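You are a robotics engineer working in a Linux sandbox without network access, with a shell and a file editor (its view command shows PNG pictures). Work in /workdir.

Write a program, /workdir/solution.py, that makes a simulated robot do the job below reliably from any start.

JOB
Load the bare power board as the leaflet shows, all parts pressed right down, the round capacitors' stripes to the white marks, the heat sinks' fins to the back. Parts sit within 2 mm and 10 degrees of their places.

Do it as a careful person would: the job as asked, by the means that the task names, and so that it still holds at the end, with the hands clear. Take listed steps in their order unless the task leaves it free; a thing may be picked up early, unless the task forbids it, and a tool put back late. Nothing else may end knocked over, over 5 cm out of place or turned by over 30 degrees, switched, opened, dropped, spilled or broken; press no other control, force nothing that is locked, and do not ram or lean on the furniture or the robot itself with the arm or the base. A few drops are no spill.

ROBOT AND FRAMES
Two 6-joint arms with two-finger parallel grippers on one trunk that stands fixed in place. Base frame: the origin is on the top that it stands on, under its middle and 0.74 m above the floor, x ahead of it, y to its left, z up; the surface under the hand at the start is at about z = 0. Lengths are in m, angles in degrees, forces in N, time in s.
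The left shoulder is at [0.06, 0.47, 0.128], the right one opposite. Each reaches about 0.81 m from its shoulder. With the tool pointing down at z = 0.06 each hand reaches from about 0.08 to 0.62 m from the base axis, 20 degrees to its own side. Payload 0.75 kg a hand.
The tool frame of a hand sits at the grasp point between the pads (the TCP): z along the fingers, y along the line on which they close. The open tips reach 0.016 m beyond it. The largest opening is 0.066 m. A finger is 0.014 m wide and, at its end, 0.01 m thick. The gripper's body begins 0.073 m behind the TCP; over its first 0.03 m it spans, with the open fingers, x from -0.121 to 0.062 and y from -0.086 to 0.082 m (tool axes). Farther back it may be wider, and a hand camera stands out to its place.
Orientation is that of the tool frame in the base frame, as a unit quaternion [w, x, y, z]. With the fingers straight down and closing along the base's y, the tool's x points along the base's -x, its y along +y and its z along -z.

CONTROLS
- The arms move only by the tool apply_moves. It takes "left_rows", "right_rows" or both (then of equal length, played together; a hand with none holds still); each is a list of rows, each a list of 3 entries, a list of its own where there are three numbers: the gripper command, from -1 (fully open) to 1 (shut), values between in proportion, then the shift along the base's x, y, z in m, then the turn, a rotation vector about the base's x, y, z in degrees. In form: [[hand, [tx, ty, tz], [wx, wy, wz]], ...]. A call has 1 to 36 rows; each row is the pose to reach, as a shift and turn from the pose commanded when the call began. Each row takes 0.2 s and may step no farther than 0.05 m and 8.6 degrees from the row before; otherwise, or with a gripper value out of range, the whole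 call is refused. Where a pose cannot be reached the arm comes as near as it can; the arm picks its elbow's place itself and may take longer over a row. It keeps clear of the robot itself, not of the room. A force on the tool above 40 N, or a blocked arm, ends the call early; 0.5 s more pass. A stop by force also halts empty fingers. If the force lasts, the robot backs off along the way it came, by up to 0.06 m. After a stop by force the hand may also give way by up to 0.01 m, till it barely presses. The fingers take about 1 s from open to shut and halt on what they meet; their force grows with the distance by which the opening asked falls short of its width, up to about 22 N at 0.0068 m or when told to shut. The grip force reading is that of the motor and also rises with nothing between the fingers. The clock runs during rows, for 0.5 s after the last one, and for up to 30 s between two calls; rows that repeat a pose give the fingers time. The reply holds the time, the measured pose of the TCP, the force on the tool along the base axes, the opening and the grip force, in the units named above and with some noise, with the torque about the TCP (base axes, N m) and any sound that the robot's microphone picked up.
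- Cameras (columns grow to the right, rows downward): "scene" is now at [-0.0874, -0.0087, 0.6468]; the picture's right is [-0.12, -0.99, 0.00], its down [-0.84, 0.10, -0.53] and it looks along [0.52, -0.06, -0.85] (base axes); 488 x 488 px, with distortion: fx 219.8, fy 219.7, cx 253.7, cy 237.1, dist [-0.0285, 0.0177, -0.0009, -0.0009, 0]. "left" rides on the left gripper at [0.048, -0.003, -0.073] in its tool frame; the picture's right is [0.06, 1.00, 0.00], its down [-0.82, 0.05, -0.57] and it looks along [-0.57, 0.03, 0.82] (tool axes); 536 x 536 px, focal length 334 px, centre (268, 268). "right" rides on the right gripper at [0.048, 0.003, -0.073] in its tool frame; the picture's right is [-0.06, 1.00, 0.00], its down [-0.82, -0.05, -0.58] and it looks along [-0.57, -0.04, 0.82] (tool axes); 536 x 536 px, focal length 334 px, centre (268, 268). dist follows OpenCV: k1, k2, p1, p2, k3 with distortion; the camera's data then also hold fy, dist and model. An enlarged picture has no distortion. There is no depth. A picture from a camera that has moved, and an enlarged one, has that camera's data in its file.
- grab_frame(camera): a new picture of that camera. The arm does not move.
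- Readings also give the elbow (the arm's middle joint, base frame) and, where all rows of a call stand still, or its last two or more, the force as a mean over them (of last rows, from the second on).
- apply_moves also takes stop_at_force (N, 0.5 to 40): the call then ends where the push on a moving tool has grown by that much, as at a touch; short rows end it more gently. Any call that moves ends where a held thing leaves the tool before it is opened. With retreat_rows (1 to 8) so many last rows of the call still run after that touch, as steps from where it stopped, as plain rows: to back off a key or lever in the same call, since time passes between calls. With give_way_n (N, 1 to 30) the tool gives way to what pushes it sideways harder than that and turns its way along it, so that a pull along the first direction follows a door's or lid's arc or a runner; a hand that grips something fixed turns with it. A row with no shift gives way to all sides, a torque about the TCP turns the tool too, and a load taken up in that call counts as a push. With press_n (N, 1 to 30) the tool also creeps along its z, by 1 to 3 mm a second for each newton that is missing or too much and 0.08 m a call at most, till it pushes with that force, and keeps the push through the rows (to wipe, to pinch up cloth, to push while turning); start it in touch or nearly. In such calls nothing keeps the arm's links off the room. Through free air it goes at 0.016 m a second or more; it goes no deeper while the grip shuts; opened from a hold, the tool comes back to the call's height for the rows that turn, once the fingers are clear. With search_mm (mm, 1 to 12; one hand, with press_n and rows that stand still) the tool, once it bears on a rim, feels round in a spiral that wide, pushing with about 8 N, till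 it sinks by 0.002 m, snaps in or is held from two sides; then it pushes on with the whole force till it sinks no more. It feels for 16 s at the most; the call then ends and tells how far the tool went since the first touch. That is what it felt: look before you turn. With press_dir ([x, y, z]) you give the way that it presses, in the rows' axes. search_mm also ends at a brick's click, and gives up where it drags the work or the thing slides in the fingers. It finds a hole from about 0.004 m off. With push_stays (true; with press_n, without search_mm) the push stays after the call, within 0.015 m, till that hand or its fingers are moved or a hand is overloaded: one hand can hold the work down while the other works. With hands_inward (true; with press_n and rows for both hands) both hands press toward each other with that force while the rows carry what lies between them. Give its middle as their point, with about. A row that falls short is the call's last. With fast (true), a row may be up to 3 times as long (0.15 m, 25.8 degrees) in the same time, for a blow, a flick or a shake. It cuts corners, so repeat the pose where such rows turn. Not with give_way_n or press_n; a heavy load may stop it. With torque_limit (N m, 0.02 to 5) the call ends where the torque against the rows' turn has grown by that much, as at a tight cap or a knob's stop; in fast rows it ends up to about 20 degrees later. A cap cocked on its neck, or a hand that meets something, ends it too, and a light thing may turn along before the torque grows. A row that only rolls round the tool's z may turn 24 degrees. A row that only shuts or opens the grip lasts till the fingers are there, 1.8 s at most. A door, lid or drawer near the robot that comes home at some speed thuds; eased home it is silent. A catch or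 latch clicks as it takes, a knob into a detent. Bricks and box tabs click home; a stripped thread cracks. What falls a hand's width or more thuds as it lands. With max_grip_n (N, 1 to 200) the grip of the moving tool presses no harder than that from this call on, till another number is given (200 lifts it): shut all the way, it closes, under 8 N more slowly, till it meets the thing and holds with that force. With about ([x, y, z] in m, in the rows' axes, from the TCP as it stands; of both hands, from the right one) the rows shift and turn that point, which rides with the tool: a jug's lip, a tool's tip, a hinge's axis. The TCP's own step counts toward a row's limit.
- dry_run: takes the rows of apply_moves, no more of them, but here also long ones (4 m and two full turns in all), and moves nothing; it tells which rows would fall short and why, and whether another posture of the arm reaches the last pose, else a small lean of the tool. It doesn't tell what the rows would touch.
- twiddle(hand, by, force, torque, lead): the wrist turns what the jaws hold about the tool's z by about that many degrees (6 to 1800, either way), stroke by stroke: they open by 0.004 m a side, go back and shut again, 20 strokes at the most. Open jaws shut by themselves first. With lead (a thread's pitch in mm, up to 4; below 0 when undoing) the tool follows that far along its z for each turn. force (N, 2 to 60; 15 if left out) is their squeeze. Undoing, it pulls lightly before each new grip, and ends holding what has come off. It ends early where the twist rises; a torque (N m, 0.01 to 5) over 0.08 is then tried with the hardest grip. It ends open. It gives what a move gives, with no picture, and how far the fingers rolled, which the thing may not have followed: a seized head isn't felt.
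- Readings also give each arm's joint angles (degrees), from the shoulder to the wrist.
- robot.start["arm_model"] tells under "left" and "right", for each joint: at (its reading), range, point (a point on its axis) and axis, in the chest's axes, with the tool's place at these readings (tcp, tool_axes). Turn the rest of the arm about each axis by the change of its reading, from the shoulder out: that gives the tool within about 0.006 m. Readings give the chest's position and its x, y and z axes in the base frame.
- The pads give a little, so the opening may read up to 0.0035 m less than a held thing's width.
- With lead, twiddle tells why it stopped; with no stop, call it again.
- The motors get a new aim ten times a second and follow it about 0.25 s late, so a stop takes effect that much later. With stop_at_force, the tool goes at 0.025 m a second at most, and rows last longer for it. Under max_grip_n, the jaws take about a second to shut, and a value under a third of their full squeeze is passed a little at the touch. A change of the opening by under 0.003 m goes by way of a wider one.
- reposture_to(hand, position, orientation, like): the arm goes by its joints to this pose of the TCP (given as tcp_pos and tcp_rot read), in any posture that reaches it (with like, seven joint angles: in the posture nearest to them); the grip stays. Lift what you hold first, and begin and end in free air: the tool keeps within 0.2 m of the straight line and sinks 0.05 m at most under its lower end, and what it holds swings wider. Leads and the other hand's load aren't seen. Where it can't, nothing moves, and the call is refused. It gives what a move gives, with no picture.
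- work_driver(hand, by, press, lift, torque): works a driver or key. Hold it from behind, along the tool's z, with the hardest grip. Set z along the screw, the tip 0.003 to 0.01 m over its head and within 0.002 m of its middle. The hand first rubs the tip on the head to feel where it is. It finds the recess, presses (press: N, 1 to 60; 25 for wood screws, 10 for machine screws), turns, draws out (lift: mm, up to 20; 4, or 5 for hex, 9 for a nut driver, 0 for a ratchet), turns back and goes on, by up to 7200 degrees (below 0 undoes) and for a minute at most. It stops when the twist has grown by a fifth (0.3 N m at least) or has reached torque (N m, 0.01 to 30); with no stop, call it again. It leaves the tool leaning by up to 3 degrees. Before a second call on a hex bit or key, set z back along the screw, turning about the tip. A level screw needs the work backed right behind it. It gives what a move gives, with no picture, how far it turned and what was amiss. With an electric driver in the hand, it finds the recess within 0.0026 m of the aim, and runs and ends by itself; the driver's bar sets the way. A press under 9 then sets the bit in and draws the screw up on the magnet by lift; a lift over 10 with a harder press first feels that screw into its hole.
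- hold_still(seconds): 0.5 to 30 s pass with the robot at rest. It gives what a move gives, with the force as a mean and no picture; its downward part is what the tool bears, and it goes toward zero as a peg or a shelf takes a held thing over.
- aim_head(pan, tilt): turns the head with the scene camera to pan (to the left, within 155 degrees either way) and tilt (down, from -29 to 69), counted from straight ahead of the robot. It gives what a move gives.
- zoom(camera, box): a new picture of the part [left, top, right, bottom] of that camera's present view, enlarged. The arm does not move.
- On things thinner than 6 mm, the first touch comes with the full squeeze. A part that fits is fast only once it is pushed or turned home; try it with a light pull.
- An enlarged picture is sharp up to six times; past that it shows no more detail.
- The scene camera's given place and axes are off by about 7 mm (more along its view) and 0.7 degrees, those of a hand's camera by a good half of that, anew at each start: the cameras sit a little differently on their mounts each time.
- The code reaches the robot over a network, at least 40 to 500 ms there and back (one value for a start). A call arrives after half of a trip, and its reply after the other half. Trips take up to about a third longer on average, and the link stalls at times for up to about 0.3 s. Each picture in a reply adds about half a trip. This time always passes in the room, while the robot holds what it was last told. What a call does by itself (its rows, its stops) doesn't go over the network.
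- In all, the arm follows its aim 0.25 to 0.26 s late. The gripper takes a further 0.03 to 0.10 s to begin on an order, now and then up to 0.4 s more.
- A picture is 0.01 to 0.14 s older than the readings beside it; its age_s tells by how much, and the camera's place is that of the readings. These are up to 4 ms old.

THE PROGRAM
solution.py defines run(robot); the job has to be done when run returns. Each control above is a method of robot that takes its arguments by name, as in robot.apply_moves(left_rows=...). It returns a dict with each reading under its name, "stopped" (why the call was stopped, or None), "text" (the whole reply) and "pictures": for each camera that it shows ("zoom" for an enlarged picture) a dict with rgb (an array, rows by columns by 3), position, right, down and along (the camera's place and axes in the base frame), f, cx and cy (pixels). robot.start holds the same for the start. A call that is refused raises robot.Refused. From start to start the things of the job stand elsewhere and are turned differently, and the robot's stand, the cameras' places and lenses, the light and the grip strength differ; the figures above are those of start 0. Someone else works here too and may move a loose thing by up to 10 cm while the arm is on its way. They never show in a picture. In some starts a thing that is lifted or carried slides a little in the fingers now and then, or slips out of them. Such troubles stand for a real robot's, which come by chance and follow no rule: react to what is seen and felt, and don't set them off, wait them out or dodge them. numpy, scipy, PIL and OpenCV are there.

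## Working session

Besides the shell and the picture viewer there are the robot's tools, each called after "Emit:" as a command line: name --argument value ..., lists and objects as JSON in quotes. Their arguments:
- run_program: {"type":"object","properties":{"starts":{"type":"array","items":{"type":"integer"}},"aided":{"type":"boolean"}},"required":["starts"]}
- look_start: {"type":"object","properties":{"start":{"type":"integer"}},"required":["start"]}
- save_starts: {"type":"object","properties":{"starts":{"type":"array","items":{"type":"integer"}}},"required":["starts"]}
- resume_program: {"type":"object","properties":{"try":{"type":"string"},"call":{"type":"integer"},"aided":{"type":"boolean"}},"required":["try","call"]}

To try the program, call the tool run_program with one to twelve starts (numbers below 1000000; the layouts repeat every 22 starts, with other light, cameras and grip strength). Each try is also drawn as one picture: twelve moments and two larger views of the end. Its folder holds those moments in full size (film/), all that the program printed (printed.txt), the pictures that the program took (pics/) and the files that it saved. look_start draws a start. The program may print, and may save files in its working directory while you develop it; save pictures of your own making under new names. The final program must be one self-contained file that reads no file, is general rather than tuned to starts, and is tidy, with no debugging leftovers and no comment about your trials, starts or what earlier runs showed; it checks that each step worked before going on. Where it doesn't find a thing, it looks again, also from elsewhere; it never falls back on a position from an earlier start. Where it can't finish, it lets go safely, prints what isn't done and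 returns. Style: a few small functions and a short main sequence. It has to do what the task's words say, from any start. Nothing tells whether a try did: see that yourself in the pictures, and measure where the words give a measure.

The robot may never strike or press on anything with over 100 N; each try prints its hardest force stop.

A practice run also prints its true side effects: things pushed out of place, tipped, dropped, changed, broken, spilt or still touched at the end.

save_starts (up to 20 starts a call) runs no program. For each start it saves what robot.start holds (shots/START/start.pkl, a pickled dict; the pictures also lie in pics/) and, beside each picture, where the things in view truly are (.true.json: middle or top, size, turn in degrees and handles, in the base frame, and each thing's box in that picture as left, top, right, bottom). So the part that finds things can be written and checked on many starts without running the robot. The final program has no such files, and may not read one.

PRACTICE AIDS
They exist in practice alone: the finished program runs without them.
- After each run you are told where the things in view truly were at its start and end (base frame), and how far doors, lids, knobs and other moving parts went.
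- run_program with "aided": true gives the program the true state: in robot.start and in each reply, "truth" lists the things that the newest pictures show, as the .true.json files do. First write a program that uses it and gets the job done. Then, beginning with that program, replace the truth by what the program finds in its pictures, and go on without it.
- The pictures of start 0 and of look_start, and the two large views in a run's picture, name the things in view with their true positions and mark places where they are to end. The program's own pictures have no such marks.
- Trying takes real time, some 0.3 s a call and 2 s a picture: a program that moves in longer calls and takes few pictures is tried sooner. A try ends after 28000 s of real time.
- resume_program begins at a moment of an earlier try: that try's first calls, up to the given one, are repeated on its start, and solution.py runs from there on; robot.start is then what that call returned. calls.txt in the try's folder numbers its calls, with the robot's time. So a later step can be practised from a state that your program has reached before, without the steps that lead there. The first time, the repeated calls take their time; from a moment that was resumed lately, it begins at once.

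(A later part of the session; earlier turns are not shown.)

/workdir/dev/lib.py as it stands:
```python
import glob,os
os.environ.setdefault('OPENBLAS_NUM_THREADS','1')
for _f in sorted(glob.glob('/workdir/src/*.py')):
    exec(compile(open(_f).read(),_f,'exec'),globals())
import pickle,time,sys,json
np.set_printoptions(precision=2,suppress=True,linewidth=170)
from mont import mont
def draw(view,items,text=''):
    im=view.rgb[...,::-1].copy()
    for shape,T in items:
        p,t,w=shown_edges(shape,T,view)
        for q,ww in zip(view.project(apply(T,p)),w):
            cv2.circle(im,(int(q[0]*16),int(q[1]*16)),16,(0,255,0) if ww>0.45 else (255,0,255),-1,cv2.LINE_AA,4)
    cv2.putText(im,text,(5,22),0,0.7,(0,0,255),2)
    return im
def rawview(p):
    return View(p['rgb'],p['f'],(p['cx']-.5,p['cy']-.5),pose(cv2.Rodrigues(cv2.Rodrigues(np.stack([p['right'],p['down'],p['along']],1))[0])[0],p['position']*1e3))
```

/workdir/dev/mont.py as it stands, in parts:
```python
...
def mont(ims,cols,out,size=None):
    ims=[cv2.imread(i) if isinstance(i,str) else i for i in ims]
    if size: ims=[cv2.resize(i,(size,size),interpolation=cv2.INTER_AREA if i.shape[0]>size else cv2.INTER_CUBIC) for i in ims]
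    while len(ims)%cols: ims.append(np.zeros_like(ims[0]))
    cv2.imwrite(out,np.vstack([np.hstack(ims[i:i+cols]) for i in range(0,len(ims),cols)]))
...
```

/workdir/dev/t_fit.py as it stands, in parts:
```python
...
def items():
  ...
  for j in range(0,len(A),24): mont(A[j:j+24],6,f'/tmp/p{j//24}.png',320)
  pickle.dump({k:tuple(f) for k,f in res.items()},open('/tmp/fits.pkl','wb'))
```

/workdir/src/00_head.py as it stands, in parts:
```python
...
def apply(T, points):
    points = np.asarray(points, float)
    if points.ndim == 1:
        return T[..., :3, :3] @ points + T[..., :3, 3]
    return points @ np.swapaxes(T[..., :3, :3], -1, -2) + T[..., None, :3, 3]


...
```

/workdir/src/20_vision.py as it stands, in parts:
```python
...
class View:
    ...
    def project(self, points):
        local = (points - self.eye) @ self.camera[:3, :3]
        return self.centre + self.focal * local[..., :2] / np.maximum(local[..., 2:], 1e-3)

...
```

View /tmp/p0.png

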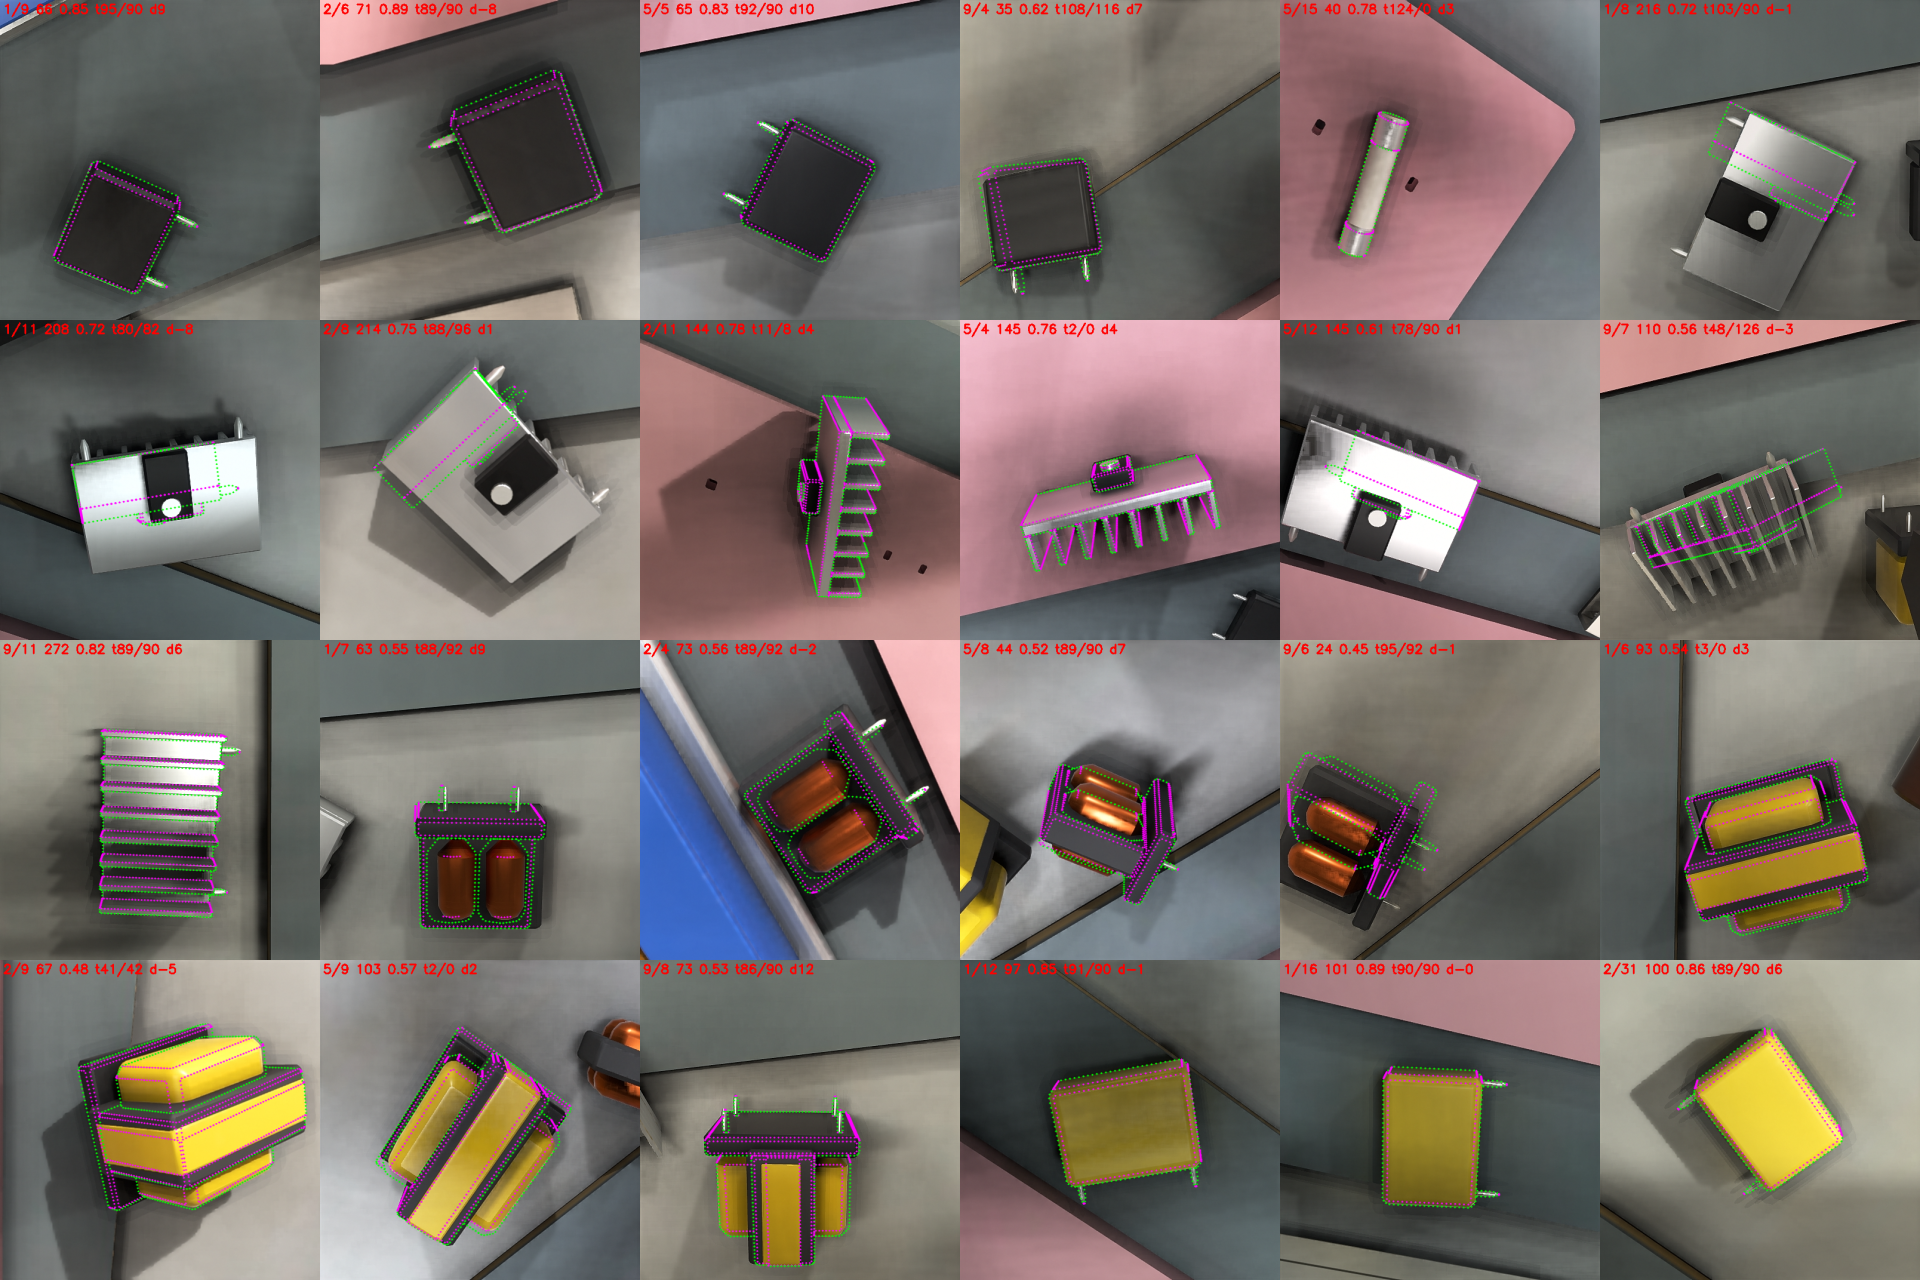

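View /tmp/p1.png

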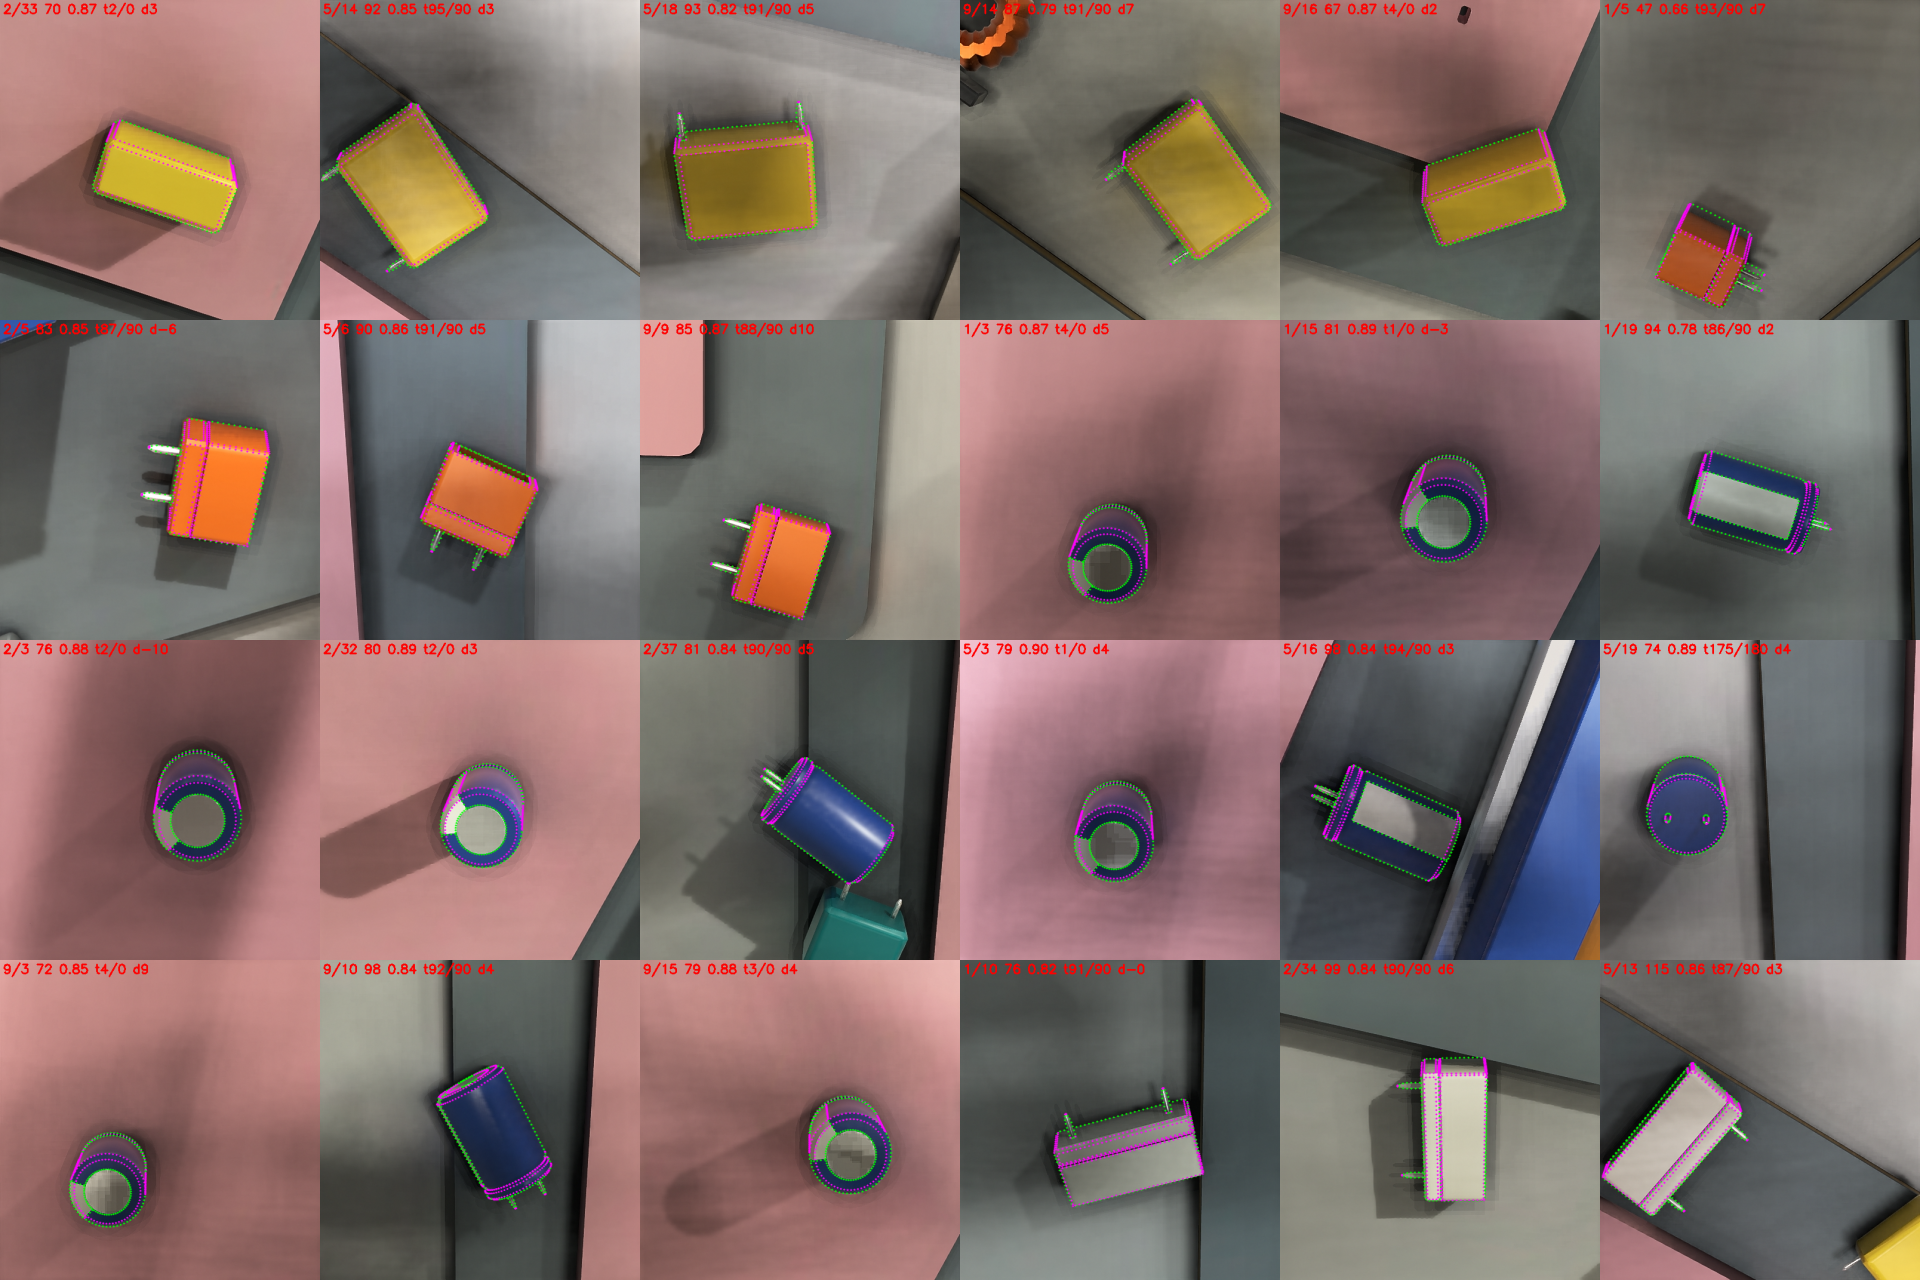

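View /tmp/p2.png

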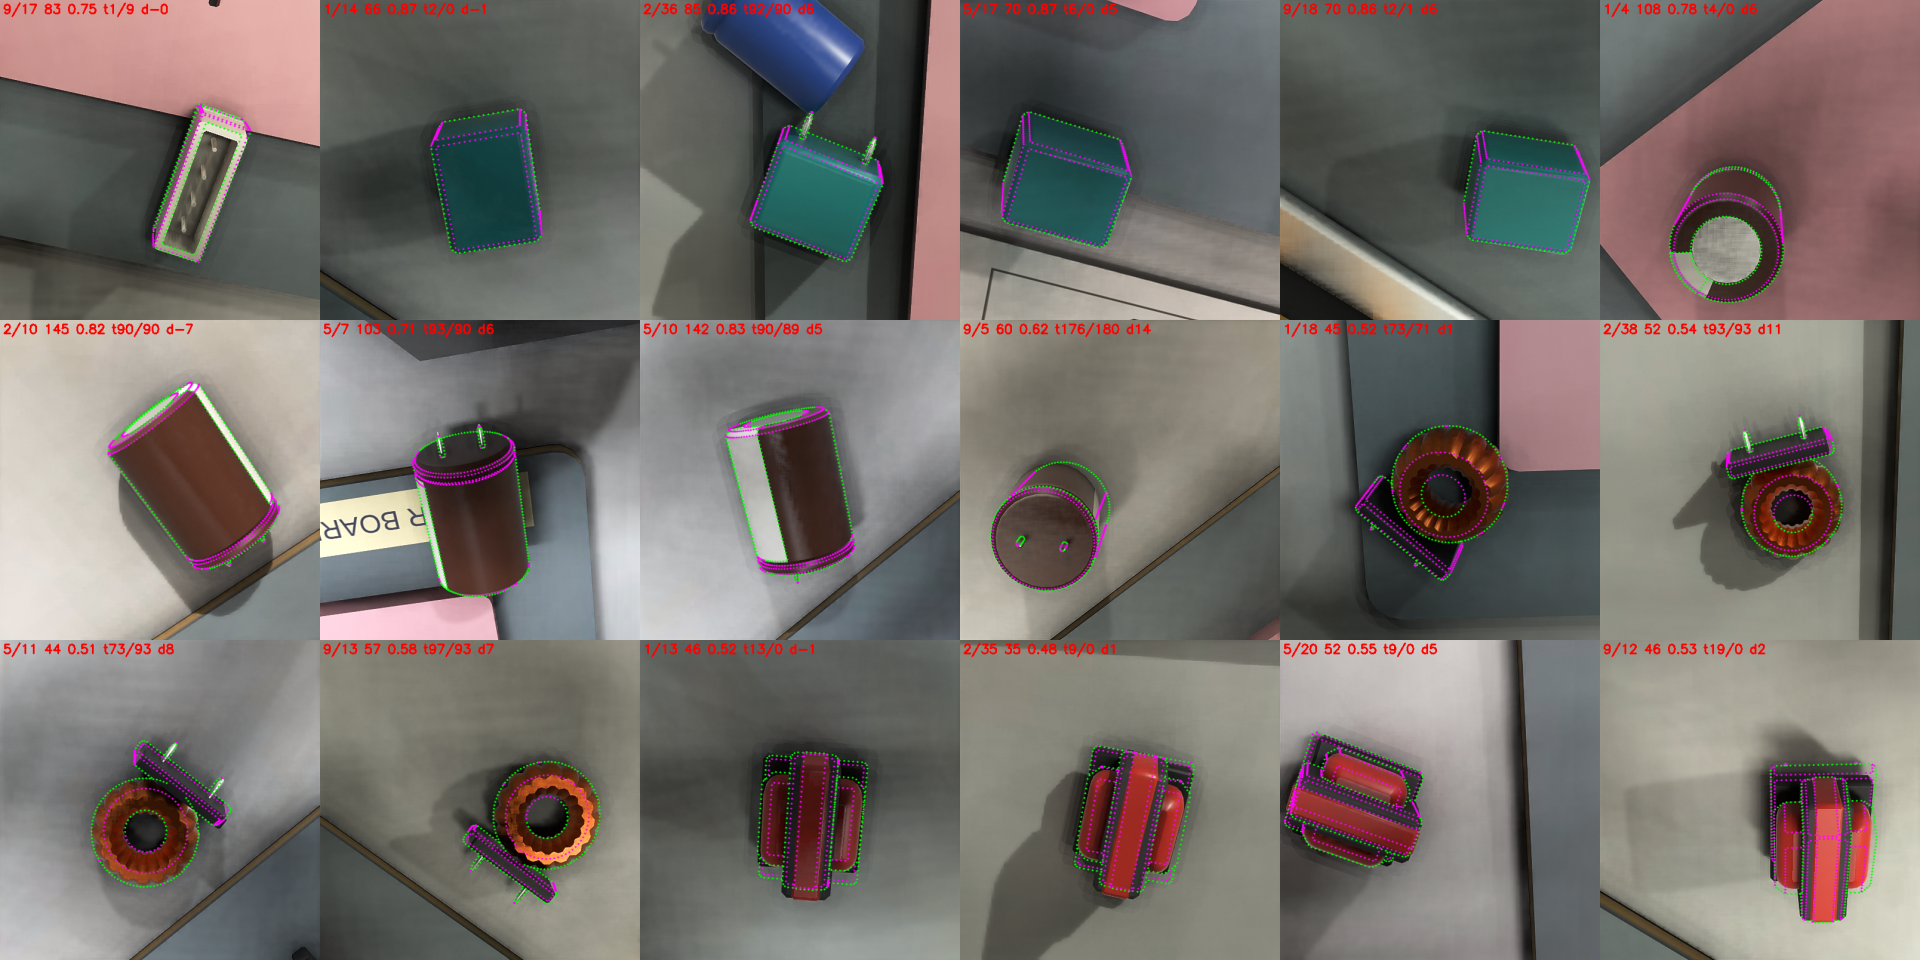

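```bash
cd /workdir/dev && cat > t_raw.py <<'E'
from t_fit import *
F=pickle.load(open('/tmp/fits.pkl','rb'))
A=[]
for name,s,i,v,k in items():
    if any(a in name for a in sys.argv[1:]):
        T=F[name,s,i][2]; sh=SHAPES[name]
        c=v.project(apply(T,sh.middle)); sc=v.focal/norm(apply(T,sh.middle)-v.eye)
        r=sh.radius*sc*1.05
        M=np.array([[480/2/r,0,240-c[0]*240/r],[0,240/r,240-c[1]*240/r]])
        im=cv2.warpAffine(v.rgb[...,::-1],M,(480,480),flags=cv2.INTER_CUBIC)
        im=(255*(im/255.)**0.7).astype(np.uint8)
        cv2.putText(im,f"{s}/{i} {sc*240/r:.1f}px/mm",(5,22),0,0.6,(0,0,255),2)
        A.append(im); print(name,k['size'])
mont(A,4,'/tmp/r.png',480)
E
python3 t_raw.py choke transformer | sort | uniq; cat kin0.py cal1.py lay.py ../solution.py
```

```text
line choke [0.026, 0.018, 0.03]
main transformer [0.04, 0.034, 0.035]
ring choke [0.024, 0.014, 0.032]
standby transformer [0.024, 0.02, 0.025]
import numpy as np
from scipy.spatial.transform import Rotation as Rot
SH={'left':np.array([0.06,0.47,0.128]),'right':np.array([0.06,-0.47,0.128])}
SG={'left':np.array([-1,1,1,-1,1,-1.]),'right':np.ones(6)}
A,B,FORE,TOOL=0.05955,0.3,0.3,0.2
UP=np.hypot(A,B); BEND=np.arctan2(A,B)
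M=np.array([[0,0,1.],[0,1,0],[-1,0,0]])
LO=np.radians([-170,-100,6,-168,10,-168]); HI=np.radians([170,67,174,168,123,168])
def rot(ax,a):
    a=np.asarray(a,float); c,s=np.cos(a),np.sin(a); R=np.zeros(a.shape+(3,3)); i,j=(ax+1)%3,(ax+2)%3
    R[...,ax,ax]=1; R[...,i,i]=c; R[...,j,j]=c; R[...,j,i]=s; R[...,i,j]=-s; return R
def fk(h,q):
    q=np.asarray(q); R1=rot(2,q[...,0]); R2=R1@rot(1,q[...,1]); R3=R1@rot(1,q[...,1]+q[...,2]-np.pi/2)
    W=SH[h]+R2@[A,0,B]+R3[...,0]*FORE
    R=R3@rot(0,q[...,3])@rot(1,q[...,4])@rot(0,q[...,5])@M
    return W+R[...,2]*TOOL,R
def ik(h,p,R):
    W=p-R[...,2]*TOOL-SH[h]; az=np.arctan2(W[...,1],W[...,0]); r=np.hypot(W[...,0],W[...,1]); d=np.hypot(r,W[...,2])
    c1=(UP**2+d*d-FORE**2)/(2*UP*d); c2=(UP**2+FORE**2-d*d)/(2*UP*FORE)
    up=np.arctan2(r,W[...,2])-np.arccos(np.clip(c1,-1,1))
    sh=up-BEND; el=np.pi-np.arccos(np.clip(c2,-1,1))+BEND
    N=np.swapaxes(rot(2,az)@rot(1,sh+el-np.pi/2),-1,-2)@R@M.T
    q=np.stack([az,sh,el,np.arctan2(N[...,1,0],-N[...,2,0]),np.arccos(np.clip(N[...,0,0],-1,1)),np.arctan2(N[...,0,1],N[...,0,2])],-1)
    return q,(d<0.595)&((q>LO)&(q<HI)).all(-1)
def joints(h,r): return np.radians(np.delete(r[h+'_joint angles'],2))*SG[h]
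import pickle,sys,numpy as np
sys.path.insert(0,'dev'); from ex import *; from kin0 import *
from scipy.optimize import least_squares
np.set_printoptions(precision=2,suppress=True,linewidth=200)
D=pickle.load(open('/tmp/D.pkl','rb'))
def grav(h,q):
    def U(q):
        p,R=fk(h,q); W=p-R[...,2]*0.2; E=(rot(2,q[...,0])@rot(1,q[...,1]))@[A,0,B]
        return 9.81*(0.8*0.65*E[...,2]+0.75*(0.5*E[...,2]+0.5*W[...,2])+0.95*(W+R[...,2]*0.075-R[...,0]*0.015)[...,2])
    return np.stack([-(U(q+1e-4*e)-U(q))/1e-4 for e in np.eye(6)],-1)
def fit(terms,verbose=False):
  rs=[]
  for (s,h),d in D.items():
    q=np.array([e['q'] for e in d]); g=grav(h,q); pc=np.array([e['pc'] for e in d]); Rc=np.array([e['Rc'] for e in d]); dr=np.sign([e['qc']-e['qprev'] for e in d])
    pri=dict(off=[2]*6,camp=[4]*3,camr=[.5]*3,board=[1,5,3],comp=[.5,.5,1,1,1,1],gain=[1]*6,base=[3,3,3,.3,.3],bl=[.2]*6,sg=[.3]*6,sin=[.5]*12)
    pri={k:np.array(v,float) for k,v in pri.items() if k in terms}
    sig=np.concatenate(list(pri.values()))
    def un(x):
        o={};i=0
        for k,v in pri.items(): o[k]=x[i:i+len(v)]; i+=len(v)
        return o
    def f(x):
        o=un(x); dq=o['off']+o.get('comp',0)*g+o.get('gain',0)*q*0.573+o.get('bl',0)*dr+o.get('sg',0)*np.tanh(g/0.05)
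        if 'sin' in o: dq=dq+o['sin'][:6]*np.sin(q)+o['sin'][6:]*np.cos(q)
        p,R=fk(h,q+np.radians(dq)); p=p+R@(d[0]['pm']+o['camp']/1e3); R=R@d[0]['Rm']@Rot.from_rotvec(o['camr'],degrees=True).as_matrix()
        if 'base' in o:
            Bq=Rot.from_rotvec([*o['base'][3:],0],degrees=True).as_matrix(); p=(p-SH[h])@Bq.T+SH[h]+o['base'][:3]/1e3; R=Bq@R
        p=p+o['board']/1e3
        return np.c_[(p-pc)*1e3,Rot.from_matrix(R@np.swapaxes(Rc,1,2)).as_rotvec(degrees=True)]
    x=least_squares(lambda x:np.r_[(f(x)/[.4,.4,.4,.1,.1,.1]).ravel(),x/sig],0*sig).x
    r=f(x); rs.append(r)
    if verbose:
        print(s,h,r.std(0),{k:v.round(2).tolist() for k,v in un(x).items()})
        sm=[i for i,e in enumerate(d) if e['tag']=='small' and i>0 and d[i-1]['idx']==e['idx']-1]; print('    small diffs',(r[sm]-r[np.array(sm)-1]).std(0))
  print(terms,np.concatenate(rs).std(0))
b=['off','camp','camr','board']
for t in ([],['comp'],['gain'],['comp','gain'],['comp','base'],['comp','bl'],['comp','sg'],['comp','sin'],['comp','gain','base'],['comp','gain','base','sg','bl']): fit(b+t)
fit(b+['comp','gain','base','bl'],True)
print('--- command model')
for (s,h),d in D.items():
    q=np.array([e['q'] for e in d]); qc=np.array([e['qc'] for e in d]); g=grav(h,q); st=np.array([e['qc']-e['qprev'] for e in d]); dr=np.sign(st); big=np.abs(st)>np.radians([.6,1.2,1.5,2,2,2])
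    p,R=fk(h,qc)
    def f(x):
        qq=ik(h,p+x[:3]/1e3,R@Rot.from_rotvec(x[3:6],degrees=True).as_matrix())[0]
        return (np.degrees(q-qq)-x[6:12]*g+x[12:18]*dr)*big
    x=least_squares(lambda x:np.r_[f(x).ravel(),0.02*x],np.zeros(18)).x
    print(s,h,'off',x[:6],'sag',x[6:12],'dead',x[12:],'res',f(x).std(0))
print(g.mean(0))
import pickle,sys,cv2,numpy as np
sys.path.insert(0,'dev'); from ex import *; from kin0 import *
from scipy.optimize import least_squares
from scipy import ndimage as ndi
from scipy.sparse import lil_matrix
S=dict(hsA=(-35,62,19,0),hsB=(39,62,19,0),rect=(-97,62,7.5,0),resA=(-97,15,5,0),resB=(-50,15,5,0),mt=(8,16,12.5,12.5),oA=(61,16,3.75,0),oB=(100,16,3.75,0),oC=(100,-30,3.75,0),lc=(-96,-30,7.5,0),mcA=(-47,-30,11,0),rel=(2,-30,6,0),ring=(51,-30,6,0),mh=(-103,-68,4,0),mcB=(-1,-68,11,0),st=(45,-68,7.5,6.5),oh=(97,-68,10,0))
H=[];N=[]
for k,(u,v,a,b) in S.items():
    for sb in ((-1,1) if b else (0,)):
        for sa in(-1,1): H.append((u+sa*a,v+sb*b,0)); N.append(k)
H=np.array(H,float)
RB=Rz(-90)
def campose(p,C):  # board(mm)->cam
    Rc=np.stack([p['right'],p['down'],p['along']]); return Rc@RB, Rc@(C-p['position'])*1e3
def pr(R,t,X,f=333.5,c=(267.5,267.5)):
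    Y=X@R.T+t; return Y[...,:2]/Y[...,2:]*f+c
st=0.4
u,v=np.meshgrid(np.arange(-160,160,st),np.arange(-120,120,st)); G=np.stack([u,v,0*u],-1)
def blobs(p,R,t):
    q=pr(R,t,G).astype(np.float32); q[(G@R.T+t)[...,2]<10]=-1
    im=cv2.remap(np.log(p['rgb'][...,0].astype(np.float32)+10),q[...,0],q[...,1],cv2.INTER_CUBIC,borderValue=0)
    k=cv2.getStructuringElement(cv2.MORPH_ELLIPSE,(15,15))
    bh=cv2.morphologyEx(im,cv2.MORPH_CLOSE,k)-im
    d=cv2.GaussianBlur(bh,(0,0),2.5)-cv2.GaussianBlur(bh,(0,0),6)
    m=(d==ndi.maximum_filter(d,9))&(d>0.15)&(cv2.erode(im,np.ones((25,25)))>1)&(cv2.blur(im,(25,25))>4.3)
    out=[]
    for y,x in zip(*np.nonzero(m)):
        if 8<y<len(d)-8 and 8<x<d.shape[1]-8:
            w=np.clip(bh[y-7:y+8,x-7:x+8],0,0.5*bh[y-2:y+3,x-2:x+3].max()); w=np.maximum(w-0.3*w.max(),0); c=ndi.center_of_mass(w)
            out.append((u[y,x]+(c[1]-7)*st,v[y,x]+(c[0]-7)*st,0))
    return np.array(out)
def track(p,R,t,H):
    b=blobs(p,R,t)
    if len(b)<8: return None
    best=(0,)
    for a in np.arange(-6,6.1,1.5):
      for s in(0.94,0.97,1,1.03,1.06):
        Hh=H@Rz(a).T*s; D=(b[:,None]-Hh[None]).reshape(-1,3); D=D[np.linalg.norm(D,axis=1)<35]
        if not len(D): continue
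        sc=np.exp(-((D[:,None]-D[None])**2).sum(-1)/6).sum(1); i=sc.argmax()
        if sc[i]>best[0]: best=(sc[i],Hh+D[i])
    Hh=best[1]
    for it,th in enumerate((2.5,2,1.5,1.5)):
        d=np.linalg.norm(Hh[:,None]-b[None],axis=-1); j=d.argmin(1); ok=d.min(1)<th
        if ok.sum()<8: return None
        px=pr(R,t,b[j[ok]])
        f=lambda x:(pr(Rot.from_rotvec(x[:3]).as_matrix(),x[3:],H[ok])-px).ravel()
        x=least_squares(f,np.r_[Rot.from_matrix(R).as_rotvec(),t],loss='soft_l1',f_scale=0.5).x
        R,t=Rot.from_rotvec(x[:3]).as_matrix(),x[3:]; b=blobs(p,R,t); Hh=H
    return x,np.nonzero(ok)[0],px
if __name__=='__main__':
  V=[]
  for s in(1,8,16):
    L=pickle.load(open(f'runs/008_start{s}/log.pkl','rb'))
    for i,e in enumerate(L):
        r=track(e['pic'],*campose(e['pic'],np.array([0.35,0.015,0.04])),H)
        if r is not None and len(r[1])>=12: V.append((s,i,e['cam'],*r))
  print(len(V))
  grp={k:i for i,k in enumerate(sorted({(v[0],v[2]) for v in V}))}
  def res(z):
    Hh=np.c_[z[:2*len(H)].reshape(-1,2),np.zeros(len(H))]; I=z[2*len(H):2*len(H)+4*len(grp)].reshape(-1,4); X=z[2*len(H)+4*len(grp):].reshape(-1,6); o=[]
    for v,x in zip(V,X):
        k=I[grp[v[0],v[2]]]; n=pr(Rot.from_rotvec(x[:3]).as_matrix(),x[3:],Hh[v[4]],1,(0,0)); n=n*(1+k[3]*(n**2).sum(1,keepdims=True))
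        o.append((n*k[0]+k[1:3]-v[5]).ravel())
    return np.r_[np.concatenate(o),0.01*(Hh-H)[:,:2].ravel()]
  z=np.r_[H[:,:2].ravel(),np.tile([333.5,267.5,267.5,0],len(grp)),np.concatenate([v[3] for v in V])]
  for it in range(8):
    r=res(z); J=np.stack([(res(z+1e-5*e)-r)/1e-5 for e in np.eye(len(z))],1); w=1/(1+(r/0.4)**2)
    z=z-np.linalg.solve(J.T@(J*w[:,None]),J.T@(w*r))
  print('rms',np.median(np.abs(r))*1.48)
  Hh=z[:2*len(H)].reshape(-1,2)
  for k in S:
    h=Hh[[n==k for n in N]]; print(k,np.round(h.mean(0),2),np.round(h-h.mean(0),2)[-1])
  print(grp); print(np.round(z[2*len(H):2*len(H)+4*len(grp)].reshape(-1,4),3))
  pickle.dump((V,z,Hh,N,grp),open('/tmp/lay.pkl','wb'))
import sys; sys.path.insert(0,'/workdir/dev')
from ex import *; from kin0 import *
def run(robot):
    x=X(robot); rng=np.random.default_rng(1)
    b=[t for t in robot.start['truth'] if 'board' in t['name']][0]; C=np.array(b['centre']); C[2]=0.04
    qc={h:ik(h,*x.pose(h))[0] for h in SH}; moves=[]
    def goq(h,q,g=-1):
        p0,R0=fk(h,qc[h])
        for n in range(1,60):
            P,R=fk(h,qc[h]+(q-qc[h])*np.linspace(0,1,n+1)[:,None])
            if np.linalg.norm(np.diff(P,axis=0),axis=1).max()<0.048 and np.degrees((Rot.from_matrix(R[1:])*Rot.from_matrix(R[:-1]).inv()).magnitude().max())<8.3: break
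        if n>36: goq(h,(q+qc[h])/2); goq(h,q); return
        rows=[[g,(P[i]-p0).tolist(),Rot.from_matrix(R[i]@R0.T).as_rotvec(degrees=True).tolist()] for i in range(1,n+1)]
        r=x.upd(robot.apply_moves(**{h+'_rows':rows})); qc[h]=q
        moves.append((h,q,{k:v for k,v in r.items() if k not in('pictures','truth')}))
        if r['stopped']: print(r['stopped'])
    home={h:ik(h,np.array([0.28,0.42*np.sign(SH[h][1]),0.25]),DOWN)[0] for h in SH}
    for h in SH: goq(h,home[h])
    for h in SH:
        n=0
        for tries in range(20000):
            yaw=rng.uniform(-180,180); R=Rz(rng.uniform(-180,180))@Ry(rng.uniform(0,45)); R=R@Rz(yaw)@DOWN
            look=R@CAMZ
            if look[2]>-0.62: continue
            p=C+[rng.uniform(-.04,.04),rng.uniform(-.07,.07),0]-(R@np.array([-0.35,0,0.937]))*rng.uniform(0.16,0.24)-R@CAMP
            q,ok=ik(h,p,R)
            if not ok or np.abs(q-qc[h])[3:].max()>1.3: continue
            PP,RR=fk(h,qc[h]+(q-qc[h])*np.linspace(0,1,10)[:,None])
            pts=PP[:,None]+np.array([[0,.04,.016],[0,-.04,.016],[.07,0,-.07],[-.121,0,-.1],[0,.09,-.073],[0,-.09,-.073]])@np.swapaxes(RR,1,2)
            if pts[...,2].min()<0.075 or (pts[...,0]-0.45*pts[...,2]).max()>0.45: continue
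            goq(h,q); x.shot(h,tag='cal'); n+=1
            for k in range(2 if n%3==0 else 0):
                goq(h,qc[h]+np.radians(rng.uniform(-1,1,6)*[1,1,1.5,3,3,3])); x.shot(h,tag='small')
            if n==15: break
        p,R=fk(h,qc[h]); q,ok=ik(h,p+[0,0,0.08],R)
        if ok: goq(h,q)
        goq(h,home[h])
    x.save('log.pkl'); pickle.dump((moves,b),open('moves.pkl','wb'))
```

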